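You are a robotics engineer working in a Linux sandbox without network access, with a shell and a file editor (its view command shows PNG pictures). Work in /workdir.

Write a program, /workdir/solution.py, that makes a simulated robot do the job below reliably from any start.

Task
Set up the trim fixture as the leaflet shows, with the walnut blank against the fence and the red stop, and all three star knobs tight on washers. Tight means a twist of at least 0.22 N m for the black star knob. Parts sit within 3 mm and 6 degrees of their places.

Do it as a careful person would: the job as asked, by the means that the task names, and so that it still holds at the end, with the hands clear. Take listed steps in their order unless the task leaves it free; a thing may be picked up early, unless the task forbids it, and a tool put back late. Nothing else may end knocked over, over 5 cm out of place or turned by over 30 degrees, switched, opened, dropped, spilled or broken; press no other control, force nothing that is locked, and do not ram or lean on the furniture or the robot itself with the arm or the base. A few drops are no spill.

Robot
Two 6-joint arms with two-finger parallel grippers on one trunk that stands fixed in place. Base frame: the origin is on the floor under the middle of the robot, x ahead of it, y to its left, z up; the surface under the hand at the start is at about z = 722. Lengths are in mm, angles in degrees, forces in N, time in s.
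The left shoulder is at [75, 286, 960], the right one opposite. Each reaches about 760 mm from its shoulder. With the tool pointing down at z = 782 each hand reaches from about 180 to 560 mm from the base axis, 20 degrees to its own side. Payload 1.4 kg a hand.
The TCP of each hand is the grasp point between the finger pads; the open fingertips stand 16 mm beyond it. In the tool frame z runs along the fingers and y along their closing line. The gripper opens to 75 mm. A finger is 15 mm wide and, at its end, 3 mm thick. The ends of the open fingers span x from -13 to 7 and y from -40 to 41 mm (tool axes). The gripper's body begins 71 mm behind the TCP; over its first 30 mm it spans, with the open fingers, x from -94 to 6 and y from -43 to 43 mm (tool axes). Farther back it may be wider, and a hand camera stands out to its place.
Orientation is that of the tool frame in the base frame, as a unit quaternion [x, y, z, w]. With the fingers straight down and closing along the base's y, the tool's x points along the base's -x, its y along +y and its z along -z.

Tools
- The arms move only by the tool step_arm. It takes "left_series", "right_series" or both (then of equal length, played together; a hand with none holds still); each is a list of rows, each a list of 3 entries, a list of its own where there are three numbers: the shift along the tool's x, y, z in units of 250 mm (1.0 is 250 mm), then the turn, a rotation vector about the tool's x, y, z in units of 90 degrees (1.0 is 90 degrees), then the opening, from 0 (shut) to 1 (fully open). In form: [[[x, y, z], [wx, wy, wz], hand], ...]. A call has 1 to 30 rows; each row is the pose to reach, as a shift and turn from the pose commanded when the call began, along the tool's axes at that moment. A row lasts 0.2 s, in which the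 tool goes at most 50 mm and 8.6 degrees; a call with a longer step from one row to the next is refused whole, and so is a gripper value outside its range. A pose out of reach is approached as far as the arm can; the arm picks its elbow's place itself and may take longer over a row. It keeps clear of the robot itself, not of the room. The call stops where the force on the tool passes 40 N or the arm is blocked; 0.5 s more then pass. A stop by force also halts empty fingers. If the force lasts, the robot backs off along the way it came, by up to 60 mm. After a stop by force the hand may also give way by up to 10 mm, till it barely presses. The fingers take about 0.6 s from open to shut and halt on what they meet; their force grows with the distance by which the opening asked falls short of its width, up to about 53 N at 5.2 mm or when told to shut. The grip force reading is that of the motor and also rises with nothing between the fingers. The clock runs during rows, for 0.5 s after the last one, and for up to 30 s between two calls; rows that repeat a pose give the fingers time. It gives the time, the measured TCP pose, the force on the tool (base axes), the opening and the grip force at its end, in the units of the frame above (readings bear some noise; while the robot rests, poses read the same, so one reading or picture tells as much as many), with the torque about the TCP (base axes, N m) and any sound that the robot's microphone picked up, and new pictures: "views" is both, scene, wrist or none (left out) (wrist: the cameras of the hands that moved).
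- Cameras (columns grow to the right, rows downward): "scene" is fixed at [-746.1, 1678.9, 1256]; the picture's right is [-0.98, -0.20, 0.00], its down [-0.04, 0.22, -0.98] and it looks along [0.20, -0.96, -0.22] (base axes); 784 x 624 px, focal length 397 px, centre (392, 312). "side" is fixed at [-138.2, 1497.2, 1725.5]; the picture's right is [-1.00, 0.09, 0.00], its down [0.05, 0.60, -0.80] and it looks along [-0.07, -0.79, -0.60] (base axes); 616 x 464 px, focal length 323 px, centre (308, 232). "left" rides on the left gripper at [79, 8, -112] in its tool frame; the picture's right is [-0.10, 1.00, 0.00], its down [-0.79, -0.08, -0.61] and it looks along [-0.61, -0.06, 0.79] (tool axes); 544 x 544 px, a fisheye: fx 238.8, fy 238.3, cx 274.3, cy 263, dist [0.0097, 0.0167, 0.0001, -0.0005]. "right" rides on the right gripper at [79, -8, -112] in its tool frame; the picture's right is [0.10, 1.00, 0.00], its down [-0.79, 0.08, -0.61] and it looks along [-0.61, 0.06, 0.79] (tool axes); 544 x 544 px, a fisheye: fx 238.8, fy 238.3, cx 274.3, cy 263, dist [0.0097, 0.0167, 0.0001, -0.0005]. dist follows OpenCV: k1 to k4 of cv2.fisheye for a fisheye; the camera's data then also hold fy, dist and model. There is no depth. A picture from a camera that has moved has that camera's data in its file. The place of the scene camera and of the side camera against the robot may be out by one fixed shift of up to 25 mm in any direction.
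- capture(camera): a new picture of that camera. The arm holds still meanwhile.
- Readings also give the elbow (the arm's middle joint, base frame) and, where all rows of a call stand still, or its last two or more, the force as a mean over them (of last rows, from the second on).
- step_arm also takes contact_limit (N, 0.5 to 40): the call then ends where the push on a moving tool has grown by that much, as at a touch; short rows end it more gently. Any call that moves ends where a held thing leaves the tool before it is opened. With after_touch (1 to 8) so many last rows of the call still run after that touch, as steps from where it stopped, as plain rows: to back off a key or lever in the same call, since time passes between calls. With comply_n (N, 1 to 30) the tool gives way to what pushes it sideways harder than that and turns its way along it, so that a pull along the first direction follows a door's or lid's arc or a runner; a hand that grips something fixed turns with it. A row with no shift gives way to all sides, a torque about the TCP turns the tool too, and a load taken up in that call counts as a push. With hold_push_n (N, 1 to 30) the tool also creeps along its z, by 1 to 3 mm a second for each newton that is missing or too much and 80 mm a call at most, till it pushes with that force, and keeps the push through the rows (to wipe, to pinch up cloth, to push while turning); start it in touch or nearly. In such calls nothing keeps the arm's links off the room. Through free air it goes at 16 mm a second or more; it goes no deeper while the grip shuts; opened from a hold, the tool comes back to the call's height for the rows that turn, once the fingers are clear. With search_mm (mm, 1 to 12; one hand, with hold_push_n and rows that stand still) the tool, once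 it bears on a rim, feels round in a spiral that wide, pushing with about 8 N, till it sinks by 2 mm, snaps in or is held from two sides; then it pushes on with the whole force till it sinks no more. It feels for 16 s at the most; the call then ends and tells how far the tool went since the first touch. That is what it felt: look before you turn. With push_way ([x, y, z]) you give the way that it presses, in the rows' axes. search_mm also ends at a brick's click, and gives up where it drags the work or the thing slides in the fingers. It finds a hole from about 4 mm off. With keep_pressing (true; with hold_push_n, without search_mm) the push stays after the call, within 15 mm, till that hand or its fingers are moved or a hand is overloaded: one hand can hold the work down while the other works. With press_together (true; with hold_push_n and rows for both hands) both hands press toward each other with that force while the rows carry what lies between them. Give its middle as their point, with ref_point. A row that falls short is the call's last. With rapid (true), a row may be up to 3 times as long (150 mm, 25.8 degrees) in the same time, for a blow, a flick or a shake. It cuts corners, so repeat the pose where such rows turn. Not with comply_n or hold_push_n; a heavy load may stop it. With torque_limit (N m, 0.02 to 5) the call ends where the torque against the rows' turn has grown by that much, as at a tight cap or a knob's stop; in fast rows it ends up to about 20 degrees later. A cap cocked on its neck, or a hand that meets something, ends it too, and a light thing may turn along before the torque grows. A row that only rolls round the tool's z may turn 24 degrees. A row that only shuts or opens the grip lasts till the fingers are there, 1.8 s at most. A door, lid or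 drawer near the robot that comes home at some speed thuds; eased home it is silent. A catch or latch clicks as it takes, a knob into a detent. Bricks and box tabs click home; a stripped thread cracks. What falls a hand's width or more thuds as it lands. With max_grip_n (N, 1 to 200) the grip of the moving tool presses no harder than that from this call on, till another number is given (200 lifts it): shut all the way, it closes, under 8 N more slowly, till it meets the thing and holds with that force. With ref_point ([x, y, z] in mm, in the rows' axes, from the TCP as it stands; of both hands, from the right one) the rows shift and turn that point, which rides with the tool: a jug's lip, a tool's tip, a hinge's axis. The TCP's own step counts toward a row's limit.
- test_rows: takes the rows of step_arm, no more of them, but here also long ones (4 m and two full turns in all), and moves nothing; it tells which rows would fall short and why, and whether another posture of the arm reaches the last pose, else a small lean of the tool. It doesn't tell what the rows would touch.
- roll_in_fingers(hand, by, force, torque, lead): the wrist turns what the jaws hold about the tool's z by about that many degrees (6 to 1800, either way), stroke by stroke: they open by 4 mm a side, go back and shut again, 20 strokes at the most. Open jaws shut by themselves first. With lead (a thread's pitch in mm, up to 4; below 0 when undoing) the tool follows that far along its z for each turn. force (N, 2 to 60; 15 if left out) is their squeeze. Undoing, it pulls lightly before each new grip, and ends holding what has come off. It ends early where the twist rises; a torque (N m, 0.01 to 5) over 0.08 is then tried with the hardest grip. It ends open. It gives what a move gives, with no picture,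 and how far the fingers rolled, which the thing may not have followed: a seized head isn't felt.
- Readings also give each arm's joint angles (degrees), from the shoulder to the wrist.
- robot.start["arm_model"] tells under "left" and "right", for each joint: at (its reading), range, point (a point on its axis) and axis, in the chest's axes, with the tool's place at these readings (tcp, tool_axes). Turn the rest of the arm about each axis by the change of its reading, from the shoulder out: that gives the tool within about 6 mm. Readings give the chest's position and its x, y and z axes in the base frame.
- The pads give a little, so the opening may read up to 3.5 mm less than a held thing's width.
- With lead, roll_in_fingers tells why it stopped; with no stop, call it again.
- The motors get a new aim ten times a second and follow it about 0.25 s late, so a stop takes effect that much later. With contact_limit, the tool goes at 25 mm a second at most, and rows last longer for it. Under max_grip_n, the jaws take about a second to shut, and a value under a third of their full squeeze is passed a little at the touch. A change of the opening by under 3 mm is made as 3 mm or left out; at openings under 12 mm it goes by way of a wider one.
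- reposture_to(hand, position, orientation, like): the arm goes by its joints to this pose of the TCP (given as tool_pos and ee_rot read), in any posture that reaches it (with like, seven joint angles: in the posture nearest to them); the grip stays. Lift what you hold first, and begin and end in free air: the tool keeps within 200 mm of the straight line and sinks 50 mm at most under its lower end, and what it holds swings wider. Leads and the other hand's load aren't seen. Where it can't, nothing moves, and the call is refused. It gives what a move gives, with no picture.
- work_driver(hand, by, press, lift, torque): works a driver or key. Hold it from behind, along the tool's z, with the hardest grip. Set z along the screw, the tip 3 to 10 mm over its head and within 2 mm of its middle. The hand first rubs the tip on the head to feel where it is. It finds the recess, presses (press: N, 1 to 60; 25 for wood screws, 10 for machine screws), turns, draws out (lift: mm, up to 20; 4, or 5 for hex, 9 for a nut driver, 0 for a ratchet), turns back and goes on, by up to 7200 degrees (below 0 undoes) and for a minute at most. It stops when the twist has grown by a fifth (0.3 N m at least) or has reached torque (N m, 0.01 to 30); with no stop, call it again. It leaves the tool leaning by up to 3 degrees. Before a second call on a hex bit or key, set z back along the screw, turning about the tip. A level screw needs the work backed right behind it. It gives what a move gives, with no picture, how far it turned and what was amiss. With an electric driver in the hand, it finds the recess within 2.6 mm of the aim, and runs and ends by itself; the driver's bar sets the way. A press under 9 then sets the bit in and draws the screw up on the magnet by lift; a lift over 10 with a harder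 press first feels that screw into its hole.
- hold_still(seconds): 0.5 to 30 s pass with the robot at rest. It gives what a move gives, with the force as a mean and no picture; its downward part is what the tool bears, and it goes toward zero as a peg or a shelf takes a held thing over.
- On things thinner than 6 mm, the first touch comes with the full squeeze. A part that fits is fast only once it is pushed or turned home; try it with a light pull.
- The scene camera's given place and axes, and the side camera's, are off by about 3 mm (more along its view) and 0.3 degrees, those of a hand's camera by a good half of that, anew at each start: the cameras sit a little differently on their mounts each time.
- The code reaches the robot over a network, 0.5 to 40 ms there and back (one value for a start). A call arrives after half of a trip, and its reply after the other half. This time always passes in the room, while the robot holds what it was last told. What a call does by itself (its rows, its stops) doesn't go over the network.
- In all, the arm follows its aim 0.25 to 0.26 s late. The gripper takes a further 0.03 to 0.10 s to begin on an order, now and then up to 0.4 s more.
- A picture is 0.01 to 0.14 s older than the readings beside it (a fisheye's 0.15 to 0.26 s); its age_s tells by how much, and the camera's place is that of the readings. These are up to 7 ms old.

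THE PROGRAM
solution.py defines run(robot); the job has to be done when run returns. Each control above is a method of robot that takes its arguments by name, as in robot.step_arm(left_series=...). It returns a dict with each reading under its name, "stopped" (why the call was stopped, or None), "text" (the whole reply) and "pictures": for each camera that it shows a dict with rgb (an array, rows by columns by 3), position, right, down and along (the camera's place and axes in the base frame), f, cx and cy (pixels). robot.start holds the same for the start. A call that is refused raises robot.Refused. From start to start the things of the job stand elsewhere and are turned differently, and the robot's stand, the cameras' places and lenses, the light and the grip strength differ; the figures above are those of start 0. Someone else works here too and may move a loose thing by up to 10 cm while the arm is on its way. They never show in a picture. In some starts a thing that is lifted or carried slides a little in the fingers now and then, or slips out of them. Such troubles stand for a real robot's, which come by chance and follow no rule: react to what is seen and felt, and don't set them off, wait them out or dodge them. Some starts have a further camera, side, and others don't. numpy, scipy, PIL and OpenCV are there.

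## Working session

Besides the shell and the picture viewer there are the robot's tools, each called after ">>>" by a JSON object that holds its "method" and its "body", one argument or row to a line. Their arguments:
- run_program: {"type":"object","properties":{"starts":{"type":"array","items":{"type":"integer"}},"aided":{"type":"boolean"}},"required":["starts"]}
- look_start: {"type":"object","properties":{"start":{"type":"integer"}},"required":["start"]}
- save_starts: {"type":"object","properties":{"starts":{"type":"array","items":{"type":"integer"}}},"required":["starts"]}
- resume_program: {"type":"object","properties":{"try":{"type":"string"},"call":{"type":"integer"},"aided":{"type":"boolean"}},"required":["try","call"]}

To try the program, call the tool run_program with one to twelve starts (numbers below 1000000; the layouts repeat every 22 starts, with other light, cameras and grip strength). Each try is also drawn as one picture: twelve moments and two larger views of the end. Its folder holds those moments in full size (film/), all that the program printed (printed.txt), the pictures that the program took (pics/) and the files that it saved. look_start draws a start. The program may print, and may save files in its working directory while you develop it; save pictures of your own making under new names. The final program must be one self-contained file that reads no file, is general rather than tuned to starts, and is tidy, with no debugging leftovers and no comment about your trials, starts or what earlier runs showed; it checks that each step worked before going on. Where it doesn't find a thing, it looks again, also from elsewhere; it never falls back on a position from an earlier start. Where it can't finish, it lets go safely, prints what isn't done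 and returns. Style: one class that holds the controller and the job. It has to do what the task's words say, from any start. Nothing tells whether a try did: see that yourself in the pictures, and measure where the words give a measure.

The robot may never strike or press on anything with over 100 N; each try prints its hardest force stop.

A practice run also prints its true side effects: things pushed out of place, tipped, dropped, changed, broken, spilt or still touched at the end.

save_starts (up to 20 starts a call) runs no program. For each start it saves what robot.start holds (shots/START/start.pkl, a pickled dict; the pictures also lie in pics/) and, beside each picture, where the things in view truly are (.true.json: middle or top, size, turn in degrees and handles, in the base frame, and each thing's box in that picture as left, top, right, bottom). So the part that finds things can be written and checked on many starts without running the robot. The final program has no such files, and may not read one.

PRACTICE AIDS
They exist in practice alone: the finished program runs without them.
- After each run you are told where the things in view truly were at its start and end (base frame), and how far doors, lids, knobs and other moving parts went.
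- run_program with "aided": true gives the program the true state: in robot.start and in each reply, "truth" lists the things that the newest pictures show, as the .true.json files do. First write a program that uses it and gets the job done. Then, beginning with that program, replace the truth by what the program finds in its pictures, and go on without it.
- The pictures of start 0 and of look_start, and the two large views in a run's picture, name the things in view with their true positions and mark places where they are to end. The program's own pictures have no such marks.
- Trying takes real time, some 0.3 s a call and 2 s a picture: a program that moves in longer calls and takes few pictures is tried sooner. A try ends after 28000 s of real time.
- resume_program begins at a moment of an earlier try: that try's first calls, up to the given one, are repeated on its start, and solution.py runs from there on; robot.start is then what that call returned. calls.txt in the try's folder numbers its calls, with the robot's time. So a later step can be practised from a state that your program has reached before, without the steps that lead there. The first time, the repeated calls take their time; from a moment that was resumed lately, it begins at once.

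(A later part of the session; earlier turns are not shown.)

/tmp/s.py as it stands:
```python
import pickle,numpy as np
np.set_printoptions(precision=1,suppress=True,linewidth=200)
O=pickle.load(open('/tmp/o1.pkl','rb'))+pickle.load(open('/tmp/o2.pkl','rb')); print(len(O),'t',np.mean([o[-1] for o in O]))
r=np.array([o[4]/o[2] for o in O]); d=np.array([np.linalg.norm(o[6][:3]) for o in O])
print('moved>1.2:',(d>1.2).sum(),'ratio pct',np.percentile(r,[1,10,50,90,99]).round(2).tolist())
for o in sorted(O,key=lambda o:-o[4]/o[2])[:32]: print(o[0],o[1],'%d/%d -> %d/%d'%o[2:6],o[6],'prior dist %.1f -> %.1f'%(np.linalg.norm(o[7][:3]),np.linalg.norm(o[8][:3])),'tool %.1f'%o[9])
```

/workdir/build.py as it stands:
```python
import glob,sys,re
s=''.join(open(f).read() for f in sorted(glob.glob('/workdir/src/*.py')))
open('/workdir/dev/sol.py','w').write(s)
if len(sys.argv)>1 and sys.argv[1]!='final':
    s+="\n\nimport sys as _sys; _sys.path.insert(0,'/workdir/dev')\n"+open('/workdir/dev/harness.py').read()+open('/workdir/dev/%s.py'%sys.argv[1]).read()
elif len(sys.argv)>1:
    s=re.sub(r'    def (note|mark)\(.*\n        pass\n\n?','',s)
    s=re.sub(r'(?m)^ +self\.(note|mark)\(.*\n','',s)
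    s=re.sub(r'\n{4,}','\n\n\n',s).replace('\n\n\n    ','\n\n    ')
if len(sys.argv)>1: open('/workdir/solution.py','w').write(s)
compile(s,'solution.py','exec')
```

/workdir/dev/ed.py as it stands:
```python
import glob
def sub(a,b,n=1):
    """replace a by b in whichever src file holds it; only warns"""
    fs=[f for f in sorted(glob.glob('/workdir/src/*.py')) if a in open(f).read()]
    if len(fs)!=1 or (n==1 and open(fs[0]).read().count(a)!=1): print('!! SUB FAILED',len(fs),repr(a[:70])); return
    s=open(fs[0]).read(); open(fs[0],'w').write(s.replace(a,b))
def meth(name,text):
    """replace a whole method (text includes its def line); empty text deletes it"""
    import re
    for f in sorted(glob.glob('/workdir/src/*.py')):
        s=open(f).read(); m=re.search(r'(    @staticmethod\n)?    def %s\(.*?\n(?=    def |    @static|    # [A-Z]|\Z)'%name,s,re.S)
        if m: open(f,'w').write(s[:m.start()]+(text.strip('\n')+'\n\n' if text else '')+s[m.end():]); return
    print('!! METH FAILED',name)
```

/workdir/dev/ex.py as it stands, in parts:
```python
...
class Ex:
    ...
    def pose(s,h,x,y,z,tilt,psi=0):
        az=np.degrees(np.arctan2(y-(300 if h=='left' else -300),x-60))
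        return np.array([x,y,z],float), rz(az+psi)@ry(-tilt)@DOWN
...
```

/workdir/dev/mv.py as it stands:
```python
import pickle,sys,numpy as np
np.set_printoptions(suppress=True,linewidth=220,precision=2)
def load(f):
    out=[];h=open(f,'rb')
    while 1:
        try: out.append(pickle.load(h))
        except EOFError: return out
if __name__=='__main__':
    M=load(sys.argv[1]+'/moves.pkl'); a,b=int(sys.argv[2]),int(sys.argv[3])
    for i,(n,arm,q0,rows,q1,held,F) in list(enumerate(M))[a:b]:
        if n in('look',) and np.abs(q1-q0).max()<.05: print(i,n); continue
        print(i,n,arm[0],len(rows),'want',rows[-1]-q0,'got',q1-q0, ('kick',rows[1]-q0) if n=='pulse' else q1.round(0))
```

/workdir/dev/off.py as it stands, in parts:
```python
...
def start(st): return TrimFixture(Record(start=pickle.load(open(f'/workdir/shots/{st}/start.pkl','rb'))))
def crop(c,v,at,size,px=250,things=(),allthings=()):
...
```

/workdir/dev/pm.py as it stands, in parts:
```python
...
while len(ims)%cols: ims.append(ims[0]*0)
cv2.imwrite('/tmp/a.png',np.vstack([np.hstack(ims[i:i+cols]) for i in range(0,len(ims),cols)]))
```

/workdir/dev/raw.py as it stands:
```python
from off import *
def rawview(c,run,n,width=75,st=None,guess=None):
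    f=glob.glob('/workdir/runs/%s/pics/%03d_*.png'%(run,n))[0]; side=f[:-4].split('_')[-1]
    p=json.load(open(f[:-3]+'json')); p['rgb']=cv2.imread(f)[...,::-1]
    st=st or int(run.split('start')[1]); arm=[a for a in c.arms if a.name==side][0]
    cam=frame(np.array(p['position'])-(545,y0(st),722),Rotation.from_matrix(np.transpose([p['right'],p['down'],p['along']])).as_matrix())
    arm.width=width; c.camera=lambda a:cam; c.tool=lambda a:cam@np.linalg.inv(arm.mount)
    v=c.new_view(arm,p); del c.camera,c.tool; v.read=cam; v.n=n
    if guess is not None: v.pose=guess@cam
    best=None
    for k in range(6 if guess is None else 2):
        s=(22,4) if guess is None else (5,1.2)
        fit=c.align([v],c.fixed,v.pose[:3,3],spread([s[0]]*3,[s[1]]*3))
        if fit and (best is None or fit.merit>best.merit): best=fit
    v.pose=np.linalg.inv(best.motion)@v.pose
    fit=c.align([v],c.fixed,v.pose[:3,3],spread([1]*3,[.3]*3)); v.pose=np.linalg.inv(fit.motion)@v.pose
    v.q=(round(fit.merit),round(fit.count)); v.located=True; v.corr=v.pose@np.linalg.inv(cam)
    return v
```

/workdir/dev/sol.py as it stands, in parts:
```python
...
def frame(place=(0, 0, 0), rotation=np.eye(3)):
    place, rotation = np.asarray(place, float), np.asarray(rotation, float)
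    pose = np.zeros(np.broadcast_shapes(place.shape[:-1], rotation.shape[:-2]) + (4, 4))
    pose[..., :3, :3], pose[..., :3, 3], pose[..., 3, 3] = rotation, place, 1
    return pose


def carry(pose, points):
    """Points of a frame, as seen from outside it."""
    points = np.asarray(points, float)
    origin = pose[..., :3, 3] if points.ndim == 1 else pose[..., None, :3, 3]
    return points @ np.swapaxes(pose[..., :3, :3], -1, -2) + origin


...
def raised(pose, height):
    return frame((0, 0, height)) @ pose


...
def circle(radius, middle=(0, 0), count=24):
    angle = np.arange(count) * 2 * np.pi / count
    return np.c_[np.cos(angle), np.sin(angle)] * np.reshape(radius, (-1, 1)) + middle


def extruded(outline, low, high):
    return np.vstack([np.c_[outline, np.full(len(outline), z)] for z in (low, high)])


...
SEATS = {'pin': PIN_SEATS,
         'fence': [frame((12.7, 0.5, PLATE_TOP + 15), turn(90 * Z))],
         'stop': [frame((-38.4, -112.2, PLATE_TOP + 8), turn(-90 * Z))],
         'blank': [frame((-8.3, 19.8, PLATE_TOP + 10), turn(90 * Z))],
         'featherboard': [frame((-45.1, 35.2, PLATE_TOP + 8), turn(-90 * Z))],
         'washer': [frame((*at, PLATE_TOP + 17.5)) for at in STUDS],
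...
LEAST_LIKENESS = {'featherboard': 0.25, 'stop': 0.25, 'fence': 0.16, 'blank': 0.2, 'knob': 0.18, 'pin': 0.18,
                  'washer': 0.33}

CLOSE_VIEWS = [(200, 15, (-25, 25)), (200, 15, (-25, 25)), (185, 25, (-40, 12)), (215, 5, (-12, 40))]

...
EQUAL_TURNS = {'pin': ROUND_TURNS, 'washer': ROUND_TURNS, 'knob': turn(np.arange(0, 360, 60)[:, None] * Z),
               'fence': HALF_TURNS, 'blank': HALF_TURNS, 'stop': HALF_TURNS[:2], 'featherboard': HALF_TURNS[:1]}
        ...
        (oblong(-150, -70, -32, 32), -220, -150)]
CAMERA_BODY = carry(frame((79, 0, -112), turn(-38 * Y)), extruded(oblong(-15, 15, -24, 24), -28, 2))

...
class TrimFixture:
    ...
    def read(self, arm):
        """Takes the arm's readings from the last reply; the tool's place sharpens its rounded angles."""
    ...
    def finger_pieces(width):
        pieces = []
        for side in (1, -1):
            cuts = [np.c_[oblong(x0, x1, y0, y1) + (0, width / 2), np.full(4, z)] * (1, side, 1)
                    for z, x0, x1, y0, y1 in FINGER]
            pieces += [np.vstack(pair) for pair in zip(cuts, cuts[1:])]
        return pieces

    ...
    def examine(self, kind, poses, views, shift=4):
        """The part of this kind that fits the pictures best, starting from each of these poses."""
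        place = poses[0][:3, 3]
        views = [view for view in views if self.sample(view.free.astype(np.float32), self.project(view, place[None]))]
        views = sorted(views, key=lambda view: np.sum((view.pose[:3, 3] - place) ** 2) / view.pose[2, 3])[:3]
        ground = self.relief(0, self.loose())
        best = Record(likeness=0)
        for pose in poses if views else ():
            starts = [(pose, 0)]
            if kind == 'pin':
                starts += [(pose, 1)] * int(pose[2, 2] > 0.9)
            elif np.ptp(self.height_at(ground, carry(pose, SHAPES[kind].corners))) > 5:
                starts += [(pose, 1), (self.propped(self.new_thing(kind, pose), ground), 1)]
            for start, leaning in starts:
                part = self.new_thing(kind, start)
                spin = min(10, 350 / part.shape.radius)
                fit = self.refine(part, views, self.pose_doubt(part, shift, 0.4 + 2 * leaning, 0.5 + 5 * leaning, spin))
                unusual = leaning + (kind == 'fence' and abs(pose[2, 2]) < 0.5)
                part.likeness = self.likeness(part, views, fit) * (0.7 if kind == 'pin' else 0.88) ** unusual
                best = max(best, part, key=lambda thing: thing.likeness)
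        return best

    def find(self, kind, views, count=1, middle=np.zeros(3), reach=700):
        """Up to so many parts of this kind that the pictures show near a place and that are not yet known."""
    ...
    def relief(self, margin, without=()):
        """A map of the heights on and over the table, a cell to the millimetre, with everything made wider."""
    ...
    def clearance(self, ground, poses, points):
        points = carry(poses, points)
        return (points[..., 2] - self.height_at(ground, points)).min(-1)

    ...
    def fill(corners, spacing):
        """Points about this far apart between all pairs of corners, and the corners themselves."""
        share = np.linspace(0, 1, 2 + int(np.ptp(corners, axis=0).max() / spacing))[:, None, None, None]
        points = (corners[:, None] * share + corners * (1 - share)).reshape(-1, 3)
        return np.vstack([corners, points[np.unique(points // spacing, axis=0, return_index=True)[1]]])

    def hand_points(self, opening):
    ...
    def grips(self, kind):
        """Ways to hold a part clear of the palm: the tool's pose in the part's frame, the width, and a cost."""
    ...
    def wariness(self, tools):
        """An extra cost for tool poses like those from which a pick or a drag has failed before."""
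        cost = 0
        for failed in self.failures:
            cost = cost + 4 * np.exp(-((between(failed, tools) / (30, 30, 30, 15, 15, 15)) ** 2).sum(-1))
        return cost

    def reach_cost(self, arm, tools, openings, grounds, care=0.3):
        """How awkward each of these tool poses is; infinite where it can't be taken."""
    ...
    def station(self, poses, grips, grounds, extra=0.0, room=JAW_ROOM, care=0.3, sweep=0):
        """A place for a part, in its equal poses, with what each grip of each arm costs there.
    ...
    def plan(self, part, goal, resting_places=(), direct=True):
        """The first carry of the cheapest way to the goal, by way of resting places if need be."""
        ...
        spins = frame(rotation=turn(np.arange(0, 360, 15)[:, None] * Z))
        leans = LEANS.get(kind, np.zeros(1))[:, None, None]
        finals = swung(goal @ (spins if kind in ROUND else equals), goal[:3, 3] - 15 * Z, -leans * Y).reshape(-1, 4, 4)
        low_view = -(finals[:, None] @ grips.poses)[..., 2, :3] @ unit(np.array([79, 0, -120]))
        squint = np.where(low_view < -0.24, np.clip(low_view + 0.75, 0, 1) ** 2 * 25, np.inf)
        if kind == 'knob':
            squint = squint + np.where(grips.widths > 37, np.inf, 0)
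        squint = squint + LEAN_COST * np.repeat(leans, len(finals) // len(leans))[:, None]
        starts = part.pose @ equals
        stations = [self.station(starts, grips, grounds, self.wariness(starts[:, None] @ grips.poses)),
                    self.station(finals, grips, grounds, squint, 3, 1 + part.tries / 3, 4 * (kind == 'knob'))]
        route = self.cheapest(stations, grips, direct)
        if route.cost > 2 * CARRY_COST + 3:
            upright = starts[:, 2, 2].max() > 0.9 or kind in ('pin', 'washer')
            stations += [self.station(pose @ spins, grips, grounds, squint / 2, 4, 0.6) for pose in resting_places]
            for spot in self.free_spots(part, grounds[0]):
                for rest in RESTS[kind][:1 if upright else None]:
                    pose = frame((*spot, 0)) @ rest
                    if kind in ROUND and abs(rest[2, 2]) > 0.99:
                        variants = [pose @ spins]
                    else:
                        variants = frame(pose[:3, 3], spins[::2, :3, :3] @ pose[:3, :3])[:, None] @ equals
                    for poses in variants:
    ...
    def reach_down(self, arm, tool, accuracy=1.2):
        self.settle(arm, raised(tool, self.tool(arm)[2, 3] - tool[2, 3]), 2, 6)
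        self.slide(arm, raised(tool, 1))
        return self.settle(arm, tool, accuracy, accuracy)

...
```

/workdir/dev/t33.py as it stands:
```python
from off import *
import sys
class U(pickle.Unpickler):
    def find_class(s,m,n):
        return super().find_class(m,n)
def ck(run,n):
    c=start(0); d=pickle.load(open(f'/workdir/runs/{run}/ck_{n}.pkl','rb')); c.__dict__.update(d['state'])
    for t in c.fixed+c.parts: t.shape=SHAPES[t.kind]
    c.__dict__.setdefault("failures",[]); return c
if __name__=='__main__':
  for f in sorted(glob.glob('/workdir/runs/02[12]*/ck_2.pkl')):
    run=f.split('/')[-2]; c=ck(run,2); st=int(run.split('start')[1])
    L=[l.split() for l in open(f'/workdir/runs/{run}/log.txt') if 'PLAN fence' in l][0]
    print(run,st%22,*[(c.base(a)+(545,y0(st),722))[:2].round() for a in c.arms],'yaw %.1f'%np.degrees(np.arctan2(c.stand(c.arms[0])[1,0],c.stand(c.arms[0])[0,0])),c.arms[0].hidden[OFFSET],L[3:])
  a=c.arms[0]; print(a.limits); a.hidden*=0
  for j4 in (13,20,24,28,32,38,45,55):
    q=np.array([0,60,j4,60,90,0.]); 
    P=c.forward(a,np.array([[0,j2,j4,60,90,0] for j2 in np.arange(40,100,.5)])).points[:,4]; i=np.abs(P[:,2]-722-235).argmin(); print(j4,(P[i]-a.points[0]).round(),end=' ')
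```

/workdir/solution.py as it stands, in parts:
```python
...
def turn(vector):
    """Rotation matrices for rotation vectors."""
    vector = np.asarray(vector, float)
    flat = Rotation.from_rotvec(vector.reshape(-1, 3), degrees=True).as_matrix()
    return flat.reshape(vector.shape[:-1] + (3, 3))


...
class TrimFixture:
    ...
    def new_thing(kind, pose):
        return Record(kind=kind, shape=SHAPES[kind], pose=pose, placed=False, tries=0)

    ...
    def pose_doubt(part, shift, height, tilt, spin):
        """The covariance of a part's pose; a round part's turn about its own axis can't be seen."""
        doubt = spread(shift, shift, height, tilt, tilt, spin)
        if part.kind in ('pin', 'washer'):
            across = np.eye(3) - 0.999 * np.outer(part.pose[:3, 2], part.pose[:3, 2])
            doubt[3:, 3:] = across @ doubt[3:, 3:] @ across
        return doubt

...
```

```bash
cd /workdir && export OMP_NUM_THREADS=1 OPENBLAS_NUM_THREADS=1 && cat > dev/t60.py <<'E'
from off import *
from mv import load
c=start(0)
def cloud(w):
    P=np.vstack([c.fill(p,1.0) for p in c.finger_pieces(w) if p[:,2].max()>0]); return P
CL={}
def gap(tool,w):
    if w not in CL: CL[w]=cloud(w)
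    P=carry(tool,CL[w]); d=np.abs(P-(-30,-262,16))-(74.8,4,4)
    return (np.linalg.norm(np.maximum(d,0),axis=1)+np.minimum(d.max(1),0)).min()
rows=[]
for f in sorted(glob.glob('/workdir/runs/0[23][2-5]_*/log.txt')):
    run=f.split('/')[-2]; L=open(f).read().split('\n'); V=None
    for i,l in enumerate(L):
        if ' hover washer' in l:
            nxt=L[i+1:i+6]; g=[x for x in nxt if ' gripped' in x]; vs=[x for x in nxt if '  view' in x]
            prev=[x for x in L[i-3:i] if '  view' in x]
            if V is None: V={d['n']:{k:d[k] for k in('tool','parts','arm')} for d in load('/workdir/runs/'+run+'/views.pkl')}
            if not g: rows.append((0,run,'nogrip',[x for x in nxt if 'MISHAP' in x])); continue
            w=float(g[0].split()[2]); n=int(vs[0].split()[2]); T=V[n]['tool']
            if abs(T[1,3]+262)>15: continue
            if w<19: T=V[int(prev[-1].split()[2])]['tool']
            al=np.degrees(np.arcsin(abs(T[0,1]))); lean=np.degrees(np.arccos(-T[2,2]))
            rf=[x for x in nxt if 'refine washer' in x]
            rows.append((gap(T,23),run,V[n]['arm'][0],'al %.0f lean %.0f w %.1f'%(al,lean,w),'tip z %.1f'%carry(T,np.array([(-8,12,16),(7,12,16)]))[:,2].min(),g[0].split(' ',3)[3],rf[0].split('washer')[1] if rf else ''))
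rows.sort(key=lambda r:r[0])
print(len(rows),np.percentile([r[0] for r in rows],[0,10,25,50,75,100]))
for r in rows[:45]: print('%.1f'%r[0],*r[1:])
E
cd dev && python3 t60.py
```

```text
143 [-0.01  1.18  1.89  2.98  4.74 37.9 ]
-0.0 022_start256 l al 30 lean 30 w 22.6 tip z 14.2 [ 1.  -1.1  2.6 -0.3 -0.3 -0.1]  15/24 [ 0.3 -1.   0.1  0.2  0.2 -0. ] at [ -83.4 -261.3   21.4]
0.0 022_start244 nogrip ['409 MISHAP the washer is no longer where it was']
0.0 022_start247 nogrip ['373 MISHAP the right arm was stopped: stopped in row 4 (right hand): the force on the tool passed its limit at 40 N (the readings are from after the stop); the commanded pose is now the measured one']
0.0 025_start278 nogrip ['510 MISHAP the washer is no longer where it was']
0.0 024_start281 l al 30 lean 0 w 22.4 tip z 16.3 [ 0.1  0.4  0.6  0.1 -0.2  0.1]  14/28 [-0.1 -0.1 -0.  -0.  -0.   0. ] at [ -85.5 -262.5   21.2]
0.7 022_start242 l al 30 lean 30 w 22.7 tip z 15.3 [-0.1 -0.7  0.9 -0.1 -0.1 -0. ]  12/25 [ 0.8 -0.6  0.1  0.2  0.2 -0. ] at [ -83.9 -261.8   21.4]
0.8 022_start251 l al 30 lean 20 w 22.6 tip z 16.1 [ 0.   0.8 -0.9  0.5 -0.5  0.1]  15/26 [ 0.7 -0.6  0.1  0.  -0.   0. ] at [ -85.4 -263.8   21.4]
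0.8 032_start1040 l al 30 lean 0 w 22.7 tip z 16.4 [ 0.2  0.5  0.3 -0.1  0.1  0.1]  14/28 [-0.   0.1 -0.  -0.  -0.1  0. ] at [ -85.8 -261.7   21.3]
0.9 025_start288 l al 30 lean 30 w 22.7 tip z 15.8 [-0.1 -1.2  0.  -0.3 -0.2 -0.1]  14/25 [ 0.1 -0.  -0.   0.2  0.2 -0. ] at [ -83.8 -261.2   21.2]
0.9 022_start242 r al 30 lean 30 w 22.7 tip z 15.2 [ 1.2  0.1  1.   0.  -0.4  0. ]  12/25 [ 0.6  0.6  0.1 -0.1  0.1 -0. ] at [ -28.9 -261.6   21.4]
1.0 022_start243 l al 30 lean 24 w 22.4 tip z 13.9 [ 1.5 -1.4  2.5 -0.2 -0.6  0. ]  17/24 [ 0.9 -0.8  0.1  0.1  0.1 -0. ] at [ -83.7 -263.3   21.4]
1.0 025_start286 l al 30 lean 29 w 22.6 tip z 15.5 [-0.  -0.9  1.2 -0.4 -0.3 -0. ]  17/25 [ 0.6 -0.4  0.1  0.1  0.1 -0. ] at [ -84.7 -261.9   21.4]
1.1 024_start281 l al 30 lean 19 w 22.4 tip z 14.6 [ 2.1 -1.4  3.1 -0.3 -0.3 -0.1]  12/25 [ 0.6 -0.1  0.   0.1  0.2  0. ] at [ -29.2 -262.5   21.4]
1.1 024_start280 l al 30 lean 35 w 22.4 tip z 13.6 [ 1.8 -0.1  1.7  0.3 -0.2  0.1]  10/23 [ 1.1 -0.8  0.3 -0.  -0.   0. ] at [ -28.9 -263.1   21.6]
1.2 024_start270 l al 30 lean 0 w 22.4 tip z 16.9 [-0.2 -0.4  0.1  0.   0.  -0.2]  19/28 [-0.1  0.3 -0.   0.  -0.1  0. ] at [ -86.  -261.2   21.3]
1.2 025_start300 r al 30 lean 30 w 22.6 tip z 16.1 [-0.2  0.5  0.5  0.2  0.   0.1]  18/25 [ 0.7  0.8  0.1 -0.1  0.1  0. ] at [ -28.6 -262.2   21.5]
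1.2 032_start1052 l al 30 lean 25 w 22.7 tip z 13.5 [ 0.9 -0.5  0.3 -0.2 -0.2  0.1]  15/24 [-0.  -0.2 -0.   0.1  0.2 -0. ] at [ -84.5 -261.6   21.3]
1.2 025_start289 l al 30 lean 25 w 22.6 tip z 16.6 [ 0.7 -0.8 -0.  -0.2  0.1 -0.1]  10/25 [ 0.1 -0.1 -0.   0.1  0.2 -0. ] at [ -83.4 -261.4   21.2]
1.2 032_start1053 l al 30 lean 18 w 22.6 tip z 15.6 [-0.5 -0.1  0.8 -0.3 -0.1 -0.2]  12/24 [ 0.8 -0.6  0.1  0.1  0.1 -0. ] at [ -83.3 -263.2   20.4]
1.3 025_start297 l al 30 lean 25 w 22.4 tip z 16.2 [ 0.9 -0.7  0.   0.3 -0.5  0.2]  11/25 [ 0.6 -0.8  0.1  0.2  0.1 -0. ] at [ -84.4 -262.4   21.4]
1.3 024_start279 l al 30 lean 35 w 22.5 tip z 15.9 [ 0.6 -0.7  0.3 -0.2 -0.2  0.1]  14/24 [ 1.1 -0.7  0.2  0.2  0.2 -0. ] at [ -83.9 -262.4   21.5]
1.5 025_start305 l al 30 lean 20 w 22.4 tip z 15.8 [ 0.1  0.5 -1.   0.1  0.2  0.1]  14/25 [ 0.3  0.  -0.   0.1  0.1 -0. ] at [ -84.4 -262.1   21.3]
1.5 032_start1055 r al 29 lean 35 w 22.4 tip z 15.5 [ 0.4 -0.5  0.7  0.4  0.   0.3]  12/24 [ 0.3  0.1  0.  -0.  -0.   0. ] at [ -29.  -262.1   21.4]
1.5 022_start254 l al 30 lean 25 w 22.7 tip z 13.8 [ 0.9 -0.5  0.5  0.  -0.1  0.2]  15/24 [ 0.5 -0.6  0.1  0.   0.1 -0. ] at [ -84.4 -262.9   21.4]
1.6 035_start8814 r al 30 lean 30 w 22.5 tip z 15.9 [ 0.2 -0.3  0.7  0.3  0.3  0. ]  11/24 [ 0.2  0.4  0.1 -0.1 -0.   0. ] at [ -29.4 -262.1   21.4]
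1.6 022_start260 l al 30 lean 25 w 22.4 tip z 13.9 [-0.2 -0.2  0.3  0.4  0.2  0.3]  13/25 [ 0.3 -0.4  0.   0.2  0.2 -0. ] at [ -84.1 -262.    21.3]
1.6 025_start271 r al 30 lean 0 w 22.6 tip z 19.9 [-0.9  0.  -0.5  0.2  0.  -0.1]  15/28 [-0.2  0.2  0.   0.  -0.   0. ] at [ -85.2 -262.1   21.3]
1.6 024_start272 r al 30 lean 35 w 21.7 tip z 15.4 [ 1.  -0.3  0.5  0.3 -0.1  0. ]  5/25 [-0.5 -0.6 -0.2 -0.1  0.1  0. ] at [ -30.4 -262.2   21.2]
1.7 035_start1058 l al 30 lean 30 w 22.5 tip z 16.3 [-0.8  0.1 -0.1  0.3  0.2 -0.1]  14/25 [ 0.4 -0.2  0.   0.1  0.2 -0. ] at [ -84.  -261.1   21.3]
1.7 025_start278 l al 30 lean 30 w 22.4 tip z 15.1 [ 0.2  0.3  0.7 -0.2 -0.6  0.1]  11/24 [ 1.5  0.9  0.1  0.1  0.2 -0. ] at [ -83.4 -261.1   21.4]
1.7 032_start1034 l al 30 lean 30 w 22.5 tip z 16.7 [-0.5  0.  -0.4  0.2  0.  -0.1]  11/24 [ 0.6 -0.6  0.1  0.2  0.2 -0. ] at [ -83.9 -261.7   21.4]
1.7 024_start274 l al 30 lean 30 w 22.5 tip z 15.2 [ 0.7 -0.8  1.1  0.2 -0.4 -0.1]  13/26 [ 0.2 -0.3  0.   0.1  0.1 -0. ] at [ -84.7 -262.5   21.3]
1.8 032_start1045 l al 30 lean 25 w 22.7 tip z 17.0 [ 0.2 -0.7  0.1 -0.2 -0.1 -0. ]  12/25 [ 0.9 -0.8  0.1  0.1  0.2 -0. ] at [ -83.7 -262.3   21.4]
1.8 022_start245 l al 30 lean 25 w 22.6 tip z 15.9 [ 0.8 -0.5  0.9  0.2 -0.5  0. ]  15/26 [ 0.2 -0.1 -0.   0.1  0.1 -0. ] at [ -84.7 -262.1   21.3]
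1.8 025_start298 r al 30 lean 30 w 22.7 tip z 16.7 [-0.6 -0.2 -0.2  0.1  0.4  0.1]  13/25 [ 0.8  0.5  0.1 -0.1  0.1 -0. ] at [ -28.5 -262.2   21.4]
1.9 032_start1035 l al 30 lean 35 w 21.8 tip z 16.2 [ 0.9 -0.6  0.3 -0.2 -0.  -0.2]  7/25 [-1.1  0.8 -0.3  0.   0.  -0. ] at [ -31.2 -261.7   21.1]
1.9 025_start306 l al 30 lean 25 w 22.6 tip z 15.9 [ 0.7 -0.3  0.8 -0.  -0.1  0. ]  13/25 [ 0.5 -0.2  0.   0.2  0.2 -0. ] at [ -84.  -262.2   21.3]
1.9 025_start298 l al 30 lean 25 w 22.7 tip z 16.2 [ 0.4  0.   0.8 -0.3  0.2 -0.1]  14/26 [ 0.6  0.   0.   0.2  0.2 -0. ] at [ -83.7 -261.7   21.3]
2.0 032_start1034 r al 30 lean 30 w 22.5 tip z 16.8 [-0.5  0.5  0.3 -0.4  0.1  0.1]  12/24 [-0.   0.6  0.  -0.1  0.1 -0. ] at [  25.4 -262.    21.6]
2.0 022_start242 r al 30 lean 20 w 22.4 tip z 18.0 [ 0.5  0.3 -0.2  0.1 -0.2 -0. ]  10/27 [ 0.2  0.1  0.  -0.   0.  -0. ] at [  25.7 -262.2   21.5]
2.0 025_start300 l al 30 lean 30 w 22.6 tip z 15.2 [ 0.1 -1.2  0.8 -0.1 -0.1 -0. ]  14/25 [ 0.8 -0.   0.   0.2  0.2 -0. ] at [ -83.9 -262.5   21.4]
2.0 022_start250 r al 30 lean 35 w 22.5 tip z 15.8 [-1.1  0.4  0.1 -0.2  0.3  0. ]  12/24 [ 0.8  0.3  0.1 -0.1  0.2  0. ] at [ -28.9 -261.9   21.5]
2.2 032_start1041 r al 30 lean 0 w 22.4 tip z 20.9 [ 0.2  0.4 -1.2  0.2 -0.1  0.1]  15/28 [-0.  -0.1  0.   0.  -0.   0. ] at [ -84.9 -262.4   21.2]
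2.2 032_start1045 r al 30 lean 35 w 22.7 tip z 15.1 [ 0.4  0.7  1.1 -0.  -0.1  0.1]  11/23 [ 0.3  0.8  0.1 -0.   0.  -0. ] at [ -29.7 -260.4   21.5]
2.2 032_start1034 r al 30 lean 20 w 22.5 tip z 17.9 [ 1.  -0.2 -0.4  0.2 -0.1 -0. ]  12/26 [ 0.6  0.8  0.1 -0.1  0.1  0. ] at [ -30.9 -261.    21.4]
```

```bash
cd /workdir && export OMP_NUM_THREADS=1 OPENBLAS_NUM_THREADS=1 && cat >> dev/t60.py <<'E'
print('--- shallow or wide')
for r in rows:
    if len(r)>5 and (float(r[4].split()[-1])>18.8 or float(r[3].split()[1])>35): print('%.1f'%r[0],*r[1:6])
E
cd dev && python3 t60.py | sed -n '/--- shallow/,$p'; cat e8.py; grep "CKPT\|PLAN washer" ../runs/035_start1063/log.txt; python3 - <<'E'
L=[l.split() for l in open('/workdir/runs/034_start1063/calls.txt') if l[0].isdigit()]
print([(l[0],l[1]) for l in L if l[3]=='reposture_to'][:40])
E
grep -n "def pick" -A24 ../src/62_parts.py
```

```text
--- shallow or wide
1.6 025_start271 r al 30 lean 0 w 22.6 tip z 19.9 [-0.9  0.  -0.5  0.2  0.  -0.1]
2.2 032_start1041 r al 30 lean 0 w 22.4 tip z 20.9 [ 0.2  0.4 -1.2  0.2 -0.1  0.1]
3.6 024_start283 r al 30 lean 30 w 21.6 tip z 20.0 [ 0.4  0.4 -1.1  0.1 -0.1  0.3]
3.6 032_start1055 l al 30 lean 25 w 22.4 tip z 19.1 [-1.2  0.9 -1.7 -0.1  0.5 -0.2]
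4.8 035_start1063 r al 15 lean 3 w 21.7 tip z 19.4 [ 1.   0.6 -1.5 -0.  -0.1  0.2]
34.0 025_start306 r al 15 lean 25 w 11.5 tip z 54.0 [-0.2 -6.6 -3.  -1.   0.3  1.9]
37.9 025_start306 r al 30 lean 35 w 0.0 tip z 57.8 [-1.8  0.6 -4.7  0.2  0.7 -0.3]
def run(robot):
    t=robot.start['time']
    src,n,st=('025_start306',5,306) if abs(t-887)<8 else ('025_start306',8,306) if abs(t-1144)<8 else ('025_start295',3,295)
    c=Dev(robot,'/workdir/runs/%s/ck_%d.pkl'%(src,n)); c.st=st; c.failures=[]
    for a in c.arms: c.read(a); a.opening=a.width; a.held=None; a.aim=c.forward(a,a.joints).pose
    try:
        if n==5:
            c.recover(); b=[p for p in c.parts if p.kind=='blank'][0]; seat=frame(SEATS['blank'][0][:3,3],b.pose[:3,:3].round())
            c.check_seat(b,seat,c.butt_up(b,seat))
        elif n==8: c.attempt(c.fit,'washer',SEATS['washer'][2])
        else: c.attempt(c.fit,'stop',SEATS['stop'][0])
    except Exception: c.note(traceback.format_exc()); print(traceback.format_exc()[-200:])
    c.note('END t=%.0f real=%.0f cpu=%.0f'%(c.reply['time'],time.time()-c.t0,time.process_time()))
64 == CKPT 0 t=159 real=262 cpu=42
129 == CKPT 1 t=273 real=443 cpu=46
182 == CKPT 2 t=363 real=581 cpu=50
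289 == CKPT 3 t=553 real=985 cpu=64
327 == CKPT 4 t=618 real=1110 cpu=66
387 == CKPT 5 t=734 real=1279 cpu=72
434 == CKPT 6 t=805 real=1394 cpu=75
443 PLAN washer right 10.86 1.04 2
461 PLAN washer left 5.59 2.34 1
483 == CKPT 7 t=898 real=1549 cpu=79
492 PLAN washer right 6.53 0.51 1
520 == CKPT 8 t=957 real=1655 cpu=81
528 PLAN washer right 4.65 1.26 1
554 == CKPT 9 t=1011 real=1737 cpu=83
726 == CKPT 10 t=1397 real=2388 cpu=96
919 == CKPT 11 t=1813 real=2797 cpu=103
[('1', '0.8'), ('3', '2.5'), ('29', '77.0'), ('31', '78.7'), ('64', '161.3'), ('67', '165.6'), ('130', '274.6'), ('132', '276.3'), ('141', '293.6'), ('143', '295.3'), ('174', '353.4'), ('176', '355.2'), ('255', '498.3'), ('257', '500.1'), ('287', '555.2'), ('289', '556.9'), ('339', '660.9'), ('341', '662.6'), ('392', '745.1'), ('394', '746.8'), ('405', '769.1'), ('409', '775.1'), ('461', '869.4'), ('463', '871.1'), ('494', '924.3'), ('496', '926.0'), ('506', '948.9'), ('510', '954.8'), ('583', '1098.8'), ('585', '1100.5'), ('653', '1233.7'), ('655', '1235.5'), ('723', '1366.9'), ('725', '1368.6'), ('793', '1503.6'), ('795', '1505.3'), ('863', '1639.0'), ('865', '1640.8'), ('933', '1775.0'), ('935', '1776.7')]
10:    def pick(self, part, move):
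11-        arm, grip = move.arm, move.grip
12-        part.pose = move.start
13-        arm.opening = min(75.0, move.width + 2 * JAW_ROOM)
14-        self.go_over(arm, part.pose @ grip, 45)
15-        self.failures.append(part.pose @ grip)
16-        self.confirm(part, self.look(arm))
17-        tool = part.pose @ grip
18-        if self.reach_down(arm, tool) > 1 + part.tries + part.shape.radius / 20:
19-            raise Mishap(f'the jaws do not get round the {part.kind}')
20-        self.grip(arm, 0)
21-        self.note('gripped', arm.width, between(self.tool(arm), tool))
22-        if not -4 < arm.width - move.width < 3:
23-            raise Mishap(f'the jaws missed the {part.kind}')
24-        self.failures.pop()
25-        view = self.look(arm)
26-        arm.origin = part.pose
27-        self.centre_in_jaws(arm, part, grip)
28-        self.refine(part, [view], self.pose_doubt(part, 1.0, 0.3, 0.5, 1))
29-        arm.held, arm.held_width = part, arm.width
30-        arm.grasp = arm.first_grasp = np.linalg.inv(self.camera(arm)) @ part.pose
31-        self.rise(arm, 45)
32-
33-    def confirm(self, part, view):
34-        """Makes sure that a part still lies where it was seen; each further try at it asks for less."""
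```

```bash
cd /workdir/dev && export OMP_NUM_THREADS=1 OPENBLAS_NUM_THREADS=1 && cat > t61.py <<'E'
from raw import *
from t33 import ck
c=ck('035_start1063',8); c.retries=0; c.hand_clouds={}
arm=c.arms[1]
V=[rawview(c,'034_start1063',n,30) for n in (547,550)]+[rawview(c,'034_start1063',552,36)]
print([v.q for v in V])
c.parts=[p for p in c.parts if p.placed or p.kind!='washer']
F=c.find('washer',V[:2],1,np.array([-85,-262,25.]),162)
for p in F: print(p.likeness,p.pose[:3,3],np.degrees(p.pose[:3,2]))
p=F[0]; c.parts+=F
pickle.dump(p.pose,open('/tmp/lean.pkl','wb'))
m=c.plan(p,raised(SEATS['washer'][2],5)); T=m.start@m.grip
print(m.arm.name,m.cost,m.strain,m.station,'y',T[:3,1]*100,'z',T[:3,2]*100,'tips',carry(T,np.array([(0,12,16),(0,-12,16)])))
g=c.grips('washer'); starts=p.pose@frame(rotation=EQUAL_TURNS['washer']); grounds=[c.relief(k,[p]) for k in (2,6)]
for i,s in enumerate(starts):
    if s[2,2]<0: continue
    tools=s@g.poses; cost=c.reach_cost(arm,tools,np.full(len(tools),36),grounds)+g.costs; k=cost.argmin(); T=tools[k]
    print(i,'%.2f'%cost[k],'y',T[:3,1]*100,'z',T[:3,2]*100,'pad',(np.linalg.inv(T)@s)[:3,3],'closed gap %.1f'%c.clearance(c.relief(0,[p]),T,c.hand_points(23)))
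cv2.imwrite('/tmp/a.png',np.hstack([crop(c,v,p.pose[:3,3],70,330,[p])[...,::-1] for v in V]))
E
python3 t61.py
```

```text
[(259, 442), (285, 457), (276, 431)]
0.3612622326651067 [ -88.5 -252.    13.5] [-0.   0.  57.3]
right 6.5495110648786845 2.7727137049249455 1 y [  0. 100.  -0.] z [   0.1   -0.  -100. ] tips [[ -88.5 -240.    11.8]
 [ -88.5 -264.    11.8]]
0 2.77 y [  0. 100.  -0.] z [   0.1   -0.  -100. ] pad [ 0.   0.  14.3] closed gap -8.2
3 2.77 y [  0. 100.  -0.] z [   0.1   -0.  -100. ] pad [ 0.   0.  14.3] closed gap -8.2
4 3.51 y [-25.9  96.6  -0. ] z [   0.1   -0.  -100. ] pad [-5.  -0.  14.5] closed gap -8.0
7 3.51 y [-25.9  96.6  -0. ] z [   0.1   -0.  -100. ] pad [-5.   0.  14.5] closed gap -8.0
8 inf y [-50.   86.6  -0. ] z [ -0.1   0.  100. ] pad [ 0.   0.  11.5] closed gap -230.0
11 inf y [ 50.  -86.6   0. ] z [ -0.1   0.  100. ] pad [-0.   0.  11.5] closed gap -246.9
12 inf y [-70.7  70.7  -0. ] z [ -0.1   0.  100. ] pad [ 0.   0.  11.5] closed gap -230.0
15 inf y [ 70.7 -70.7   0. ] z [ -0.1   0.  100. ] pad [ 0.  -0.  11.5] closed gap -263.3
16 inf y [-86.6  50.   -0.1] z [ -0.1   0.  100. ] pad [ 0.   0.  11.5] closed gap -244.0
19 inf y [ 86.6 -50.    0.1] z [ -0.1   0.  100. ] pad [ 0.  -0.  11.5] closed gap -276.4
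20 inf y [-96.6  25.9  -0.1] z [ -0.1   0.  100. ] pad [ 0.   0.  11.5] closed gap -244.0
23 inf y [ 96.6 -25.9   0.1] z [ -0.1   0.  100. ] pad [-0.  -0.  11.5] closed gap -263.3
24 3.37 y [-100.    -0.    -0.1] z [   0.1   -0.  -100. ] pad [ 4.   0.  14.5] closed gap -0.0
27 3.37 y [-100.    -0.    -0.1] z [   0.1   -0.  -100. ] pad [ 4.   0.  14.5] closed gap -0.0
28 inf y [-96.6 -25.9  -0. ] z [ -0.1   0.  100. ] pad [ 0.   0.  11.5] closed gap -230.0
31 inf y [96.6 25.9  0. ] z [ -0.1   0.  100. ] pad [ 0.  -0.  11.5] closed gap -246.9
32 inf y [-86.6 -50.   -0. ] z [ -0.1   0.  100. ] pad [ 0.  -0.  11.5] closed gap -244.0
35 inf y [86.6 50.   0. ] z [ -0.1   0.  100. ] pad [ 0.  -0.  11.5] closed gap -254.1
36 inf y [-70.7 -70.7  -0. ] z [ -0.1   0.  100. ] pad [ 0.   0.  11.5] closed gap -230.0
39 inf y [70.7 70.7  0. ] z [ -0.1   0.  100. ] pad [-0.   0.  11.5] closed gap -230.0
40 inf y [-50.  -86.6  -0. ] z [ -0.1   0.  100. ] pad [-0.   0.  11.5] closed gap -238.0
43 inf y [50.  86.6  0. ] z [ -0.1   0.  100. ] pad [ 0.   0.  11.5] closed gap -230.0
44 3.25 y [25.9 96.6 -0. ] z [   0.1   -0.  -100. ] pad [ 4.   0.  14.5] closed gap -8.0
47 3.25 y [25.9 96.6 -0. ] z [   0.1   -0.  -100. ] pad [ 4.   0.  14.5] closed gap -8.0
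```

View /tmp/a.png

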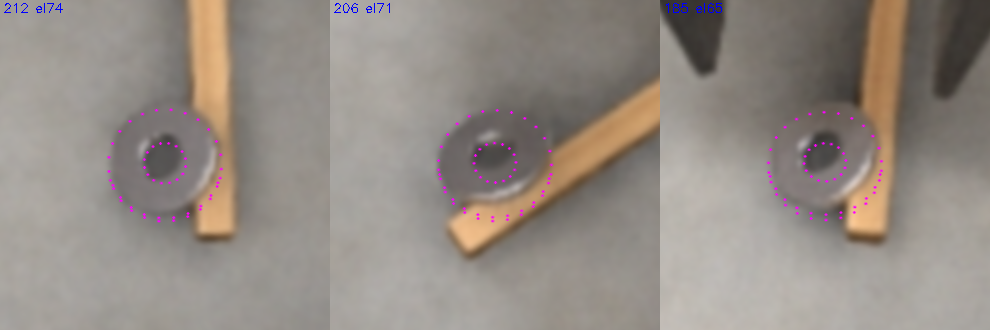

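```bash
cd /workdir/dev && export OMP_NUM_THREADS=1 OPENBLAS_NUM_THREADS=1 && sed -n '/    def sightings/,/    def contrast/p' ../solution.py && cat > t62.py <<'E'
from raw import *
from t33 import ck
c=ck('035_start1063',8); c.retries=0; c.hand_clouds={}
V=[rawview(c,'034_start1063',n,30) for n in (547,550)]
c.parts=[p for p in c.parts if p.placed or p.kind!='washer']
r0=c.refine; l0=c.likeness
def refine(part,views,d):
    a=part.pose; f=r0(part,views,d); print('  ',a[:3,3],np.degrees(a[:3,2])[:2],'->',part.pose[:3,3],np.degrees(part.pose[:3,2])[:2],'%.2f'%l0(part,views,f)); return f
c.refine=refine
F=c.find('washer',V,1,np.array([-85,-262,25.]),162)
for tilt in (20,28,35):
  for z in (17,19):
    p=c.new_thing('washer',frame((-89.5,-252,z),turn(-tilt*X))); c.refine(p,V,c.pose_doubt(p,4,2.4,5.5,10))
E
python3 t62.py
```

```text
    def sightings(self, kind, views, middle, reach):
        """Poses in which the pictures, laid out on the table, look like this kind of part; the best first."""
        cell = 1.5 if kind in ('pin', 'washer') else 3
        low, high = np.maximum(TABLE[0], middle[:2] - reach), np.minimum(TABLE[1], middle[:2] + reach)
        grid = np.stack(np.meshgrid(*map(np.arange, low, high, (cell, cell)), indexing='ij'), -1)
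        ground = self.height_at(self.relief(0, self.loose()), grid)
        points = np.dstack([grid, ground + USUAL_REST[kind][2, 3] * (2 if kind == 'washer' else 1)])
        known = [carry(part.pose, piece.corners) for part in self.parts for piece in part.shape.pieces
                 if not (part.placed and part.kind in ('stop', 'featherboard'))]
        looks = weights = 0
        for view in views:
            clear = (view.free & ~self.cover(view, known + LEAFLET, 3)).astype(np.float32)
            pixels, sight = self.project(view, points), view.pose[:3, 3] - points
            weight = self.sample(clear, pixels) * (250 * sight[..., 2] / (sight ** 2).sum(-1)) ** 3
            looks = looks + weight * (2 * self.sample(self.tint(view, kind), pixels) - 1)
            weights = weights + weight
        looks = (looks / (weights + 0.01)).astype(np.float32)
        found = []
        for pose, template in self.templates(kind, cell):
            match = cv2.filter2D(looks, -1, template, borderType=cv2.BORDER_CONSTANT) * (ground < 50)
            peaks = (match == cv2.dilate(match, np.ones((9, 9), np.uint8))) & (match > 0.4)
            found += [(match[at], frame((*grid[at], ground[at])) @ pose) for at in zip(*np.nonzero(peaks))]
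        kept = []
        for _, pose in sorted(found, key=lambda pair: -pair[0]):
            if all(np.linalg.norm(pose[:2, 3] - other[:2, 3]) > 18 for other in kept):
                kept.append(pose)
        return kept

    @staticmethod
    def templates(kind, cell):
        """A part's resting poses, each with a picture from above that is positive on it and negative round it."""
        size = int((SHAPES[kind].radius + 14) / cell)
        grid = np.stack(np.meshgrid(*[np.arange(-size, size + 1) * cell] * 2, indexing='ij'), -1)
        yaws = [0] if kind in ('knob', 'washer') else np.arange(0, 180, 4 if SHAPES[kind].radius > 100 else 10)
        for yaw in yaws:
            pose = frame(rotation=turn(yaw * Z)) @ USUAL_REST[kind]
            planes = ConvexHull(carry(pose, SHAPES[kind].corners)[:, :2]).equations
            beyond = (grid @ planes[:, :2].T + planes[:, 2]).max(-1)
            if kind == 'washer':
                on = (np.abs(beyond) < 0.9) | (np.abs(beyond + 7.6) < 0.9)
                off = (np.abs(beyond + 3.8) < 1.2) | (np.abs(beyond - 6) < 1.5)
            else:
                on, off = beyond < -2 * (kind == 'knob'), (beyond > cell) & (beyond < 4 * cell)
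            yield pose, (on / on.sum() - off / off.sum()).astype(np.float32)

    def guesses(self, kind, sighting):
        """The poses that a sighting may stand for."""
        place = sighting[:3, 3] - USUAL_REST[kind][2, 3] * Z
        if kind == 'knob':
            ground = self.height_at(self.relief(0, self.loose()), place[:2] + circle(9, count=8))
            return [frame((*place[:2], level), turn(yaw * Z)) @ rest for level in np.unique(ground)
                    for rest in RESTS[kind] for yaw in ((0, 30) if abs(rest[2, 2]) > 0.99 else range(0, 360, 30))]
        yaw = np.degrees(np.arctan2(-sighting[0, 1], sighting[1, 1]))
        halves = (0, 180) if kind in ('stop', 'featherboard') else (0,)
        shifts = np.arange(-36, 37, 12) if kind in BARS else (0,)
        return [frame(place, turn((yaw + half) * Z)) @ frame(shift * X) @ rest
                for rest in RESTS[kind] for half in halves for shift in shifts]

    def likeness(self, part, views, fit):
        """How well a fitted part explains the pictures, from 0 to 1: by all its edges, by those that
        fix it in its least certain direction, and by its colour."""
        if not fit or fit.count < 8:
            return 0
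        ways = unit(fit.edges.slope[:, :3]) @ part.pose[:3, :2]
        agreement = self.agreement(fit.edges, fit.step, 0.8).max(1)
        weakest = (agreement @ ways ** 2 / (fit.edges.share @ ways ** 2 + 2)).min()
        colour = np.clip(0.4 + self.contrast(part, views), 0, 1) if part.kind in TINTS else 1
        return colour * (fit.merit / (fit.count + 5) + weakest) / 2

    def contrast(self, part, views):
   [ -88.  -251.5   13.5] [0. 0.] -> [ -88.5 -252.    13.5] [-0.  0.] 0.36
   [ -88.  -251.5   13.5] [0. 0.] -> [ -88.4 -252.    13.6] [-2.2  1.3] 0.35
   [ -88.  -251.5   18.4] [-2.1 22.3] -> [ -88.5 -251.9   18.5] [-2.1 23. ] 0.39
   [ -79.  -319.    27.5] [0. 0.] -> [ -79.2 -320.4   27.5] [-0.  0.] 0.20
   [ -79.  -319.    27.5] [0. 0.] -> [ -79.  -320.5   26.2] [-0.1 -0.3] 0.22
   [ -79.  -319.    27.5] [0. 0.] -> [ -78.9 -320.6   26. ] [ 0.1 -0.4] 0.21
   [ -88.  -376.    27.5] [0. 0.] -> [ -87.4 -374.6   27.5] [-0.  0.] 0.17
   [ -88.  -376.    27.5] [0. 0.] -> [ -87.6 -373.8   29.4] [-2.   2.8] 0.20
   [ -88.  -376.    27.2] [ -7.6 -16.5] -> [ -87.1 -371.1   26.9] [ -8.7 -19.3] 0.16
   [ -85.  -262.    21.5] [0. 0.] -> [ -81.6 -255.    21.5] [0. 0.] 0.19
   [ -85.  -262.    21.5] [0. 0.] -> [ -82.2 -254.9   22.8] [ 0.6 -1.7] 0.18
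   [ -85. -262.   21.] [ -7.1 -12.4] -> [ -84.6 -258.2   20.3] [ -7.4 -12.6] 0.22
   [ -30.  -262.    21.5] [0. 0.] -> [ -28.1 -254.6   21.5] [ 0. -0.] 0.12
   [ -30.  -262.    21.5] [0. 0.] -> [ -27.9 -254.6   21.3] [ 0.8 -0.2] 0.12
   [ -30. -262.   21.] [ -7.1 -12.4] -> [ -28.7 -269.4   19.6] [ -7.5 -11.7] 0.12
   [  25.  -262.    21.5] [0. 0.] -> [  26.7 -254.7   21.5] [ 0. -0.] 0.13
   [  25.  -262.    21.5] [0. 0.] -> [  27.  -254.6   21.4] [-0.  -1.2] 0.13
   [  25. -262.   21.] [ -7.1 -12.4] -> [  26.2 -254.5   21.6] [ -8.2 -12.5] 0.13
   [ -89.5 -252.    17. ] [ 0.  19.6] -> [ -88.4 -252.    17.4] [ 1.  20.3] 0.40
   [ -89.5 -252.    19. ] [ 0.  19.6] -> [ -88.5 -251.9   18.3] [-0.3 22.1] 0.41
   [ -89.5 -252.    17. ] [ 0.  26.9] -> [ -88.4 -251.9   18.1] [-0.9 23.2] 0.38
   [ -89.5 -252.    19. ] [ 0.  26.9] -> [ -88.5 -251.7   19.3] [-1.4 27.4] 0.39
   [ -89.5 -252.    17. ] [ 0.  32.9] -> [ -88.5 -251.9   18.9] [-1.9 26. ] 0.38
   [ -89.5 -252.    19. ] [ 0.  32.9] -> [ -88.6 -251.9   19.5] [-2.  26.8] 0.41
```

```bash
cd /workdir && export OMP_NUM_THREADS=1 OPENBLAS_NUM_THREADS=1 && cat > /tmp/e.py <<'E'
from ed import *
sub("""                unusual = leaning + (kind == 'fence' and abs(pose[2, 2]) < 0.5)
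""","""                sunk = kind == 'washer' and self.clearance(ground, part.pose, extruded(circle(10), 0, 0)) < -3
                unusual = leaning + (kind == 'fence' and abs(pose[2, 2]) < 0.5) + 2 * sunk
""")
sub("""        starts = part.pose @ equals
        stations = [self.station(starts, grips, grounds, self.wariness(starts[:, None] @ grips.poses)),
""","""        starts = part.pose @ equals
        picks = starts[:, None] @ grips.poses
        risk = self.wariness(picks)
        if kind == 'washer':
            risk = risk + 6 * (self.clearance(self.relief(0, [part]), picks, WASHER_TIPS) < -2)
        stations = [self.station(starts, grips, grounds, risk),
""")
sub("""CAMERA_BODY = ""","""WASHER_TIPS = np.array([(x, y, 16) for x in (-8, 0, 7) for y in (-16, -12.5, 12.5, 16)])
CAMERA_BODY = """)
sub("""        tool = part.pose @ grip
        if self.reach_down(arm, tool) > 1""","""        tool = part.pose @ grip
        if part.kind == 'washer':
            tool = raised(tool, -self.bite(part, tool))
        if self.reach_down(arm, tool) > 1""")
sub("""    def confirm(self, part, view):
""","""    def bite(self, washer, tool):
        \"\"\"How much deeper the fingertips go, where there is room and after a miss, so as not to shut over it.\"\"\"
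        wanted = carry(tool, WASHER_TIPS)[:, 2].min() - washer.pose[2, 3] + 5
        room = self.clearance(self.relief(0, [washer]), tool, WASHER_TIPS)
        return np.clip(min(wanted, room + washer.tries - 1), 0, 3)

    def confirm(self, part, view):
""")
sub("""                  'washer': 0.33}

CLOSE_VIEWS""","""                  'washer': 0.33}
CLOSE_VIEWS""")
E
PYTHONPATH=dev python3 /tmp/e.py && python3 build.py && cd dev && sed -i "s/^    print(i,'%.2f'%cost\[k\]/    if np.isfinite(cost[k]): print(i,'%.2f'%cost[k],'bite %.1f'%c.bite(p,T)/; s/^p=F\[0\];/p=F[0]; p.tries=1;/" t61.py && python3 t61.py
```

```text
[(259, 442), (285, 457), (276, 431)]
0.34796367380502 [ -88.5 -251.9   18.6] [-2.2 23.  52.5]
right 6.461642645691596 2.963176534958097 1 y [-99.9  -0.8  -3.8] z [  3.9 -15.  -98.8] tips [[-100.5 -248.3   16. ]
 [ -76.5 -248.1   16.9]]
16 3.77 bite 0.0 y [-86.1  45.1 -23.3] z [ 20.9 -10.4 -97.2] pad [-0.   0.  14.3] closed gap -0.4
19 3.77 bite 0.0 y [-86.1  45.1 -23.3] z [ 20.9 -10.4 -97.2] pad [ 0.   0.  14.3] closed gap -0.4
20 3.68 bite 0.0 y [-96.3  23.  -14. ] z [ 10.5 -15.7 -98.2] pad [ 0.   0.  14.3] closed gap -0.8
23 3.68 bite 0.0 y [-96.3  23.  -14. ] z [ 10.5 -15.7 -98.2] pad [ 0.  -0.  14.3] closed gap -0.8
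24 2.87 bite 1.6 y [-99.9  -0.8  -3.8] z [  3.7 -47.9 -87.7] pad [-5.   0.  14.5] closed gap 1.6
27 2.87 bite 1.6 y [-99.9  -0.8  -3.8] z [  3.7 -47.9 -87.7] pad [-5.   0.  14.5] closed gap 1.6
28 3.67 bite 0.0 y [-96.7 -24.5   6.7] z [  3.8 -40.1 -91.5] pad [ 0.   0.  14.3] closed gap -0.2
31 3.67 bite 0.0 y [-96.7 -24.5   6.7] z [  3.8 -40.1 -91.5] pad [ 0.  -0.  14.3] closed gap -0.2
32 3.70 bite 0.0 y [ 86.9  46.5 -16.8] z [-13.3 -10.6 -98.5] pad [ 0.   0.  14.3] closed gap -0.9
35 3.70 bite 0.0 y [ 86.9  46.5 -16.8] z [-13.3 -10.6 -98.5] pad [ 0.   0.  14.3] closed gap -0.9
36 4.59 bite 0.0 y [ 71.2  65.3 -25.7] z [-20.4 -15.7 -96.6] pad [ 0.  -0.  14.3] closed gap -0.3
39 4.59 bite 0.0 y [ 71.2  65.3 -25.7] z [-20.4 -15.7 -96.6] pad [ 0.   0.  14.3] closed gap -0.3
```

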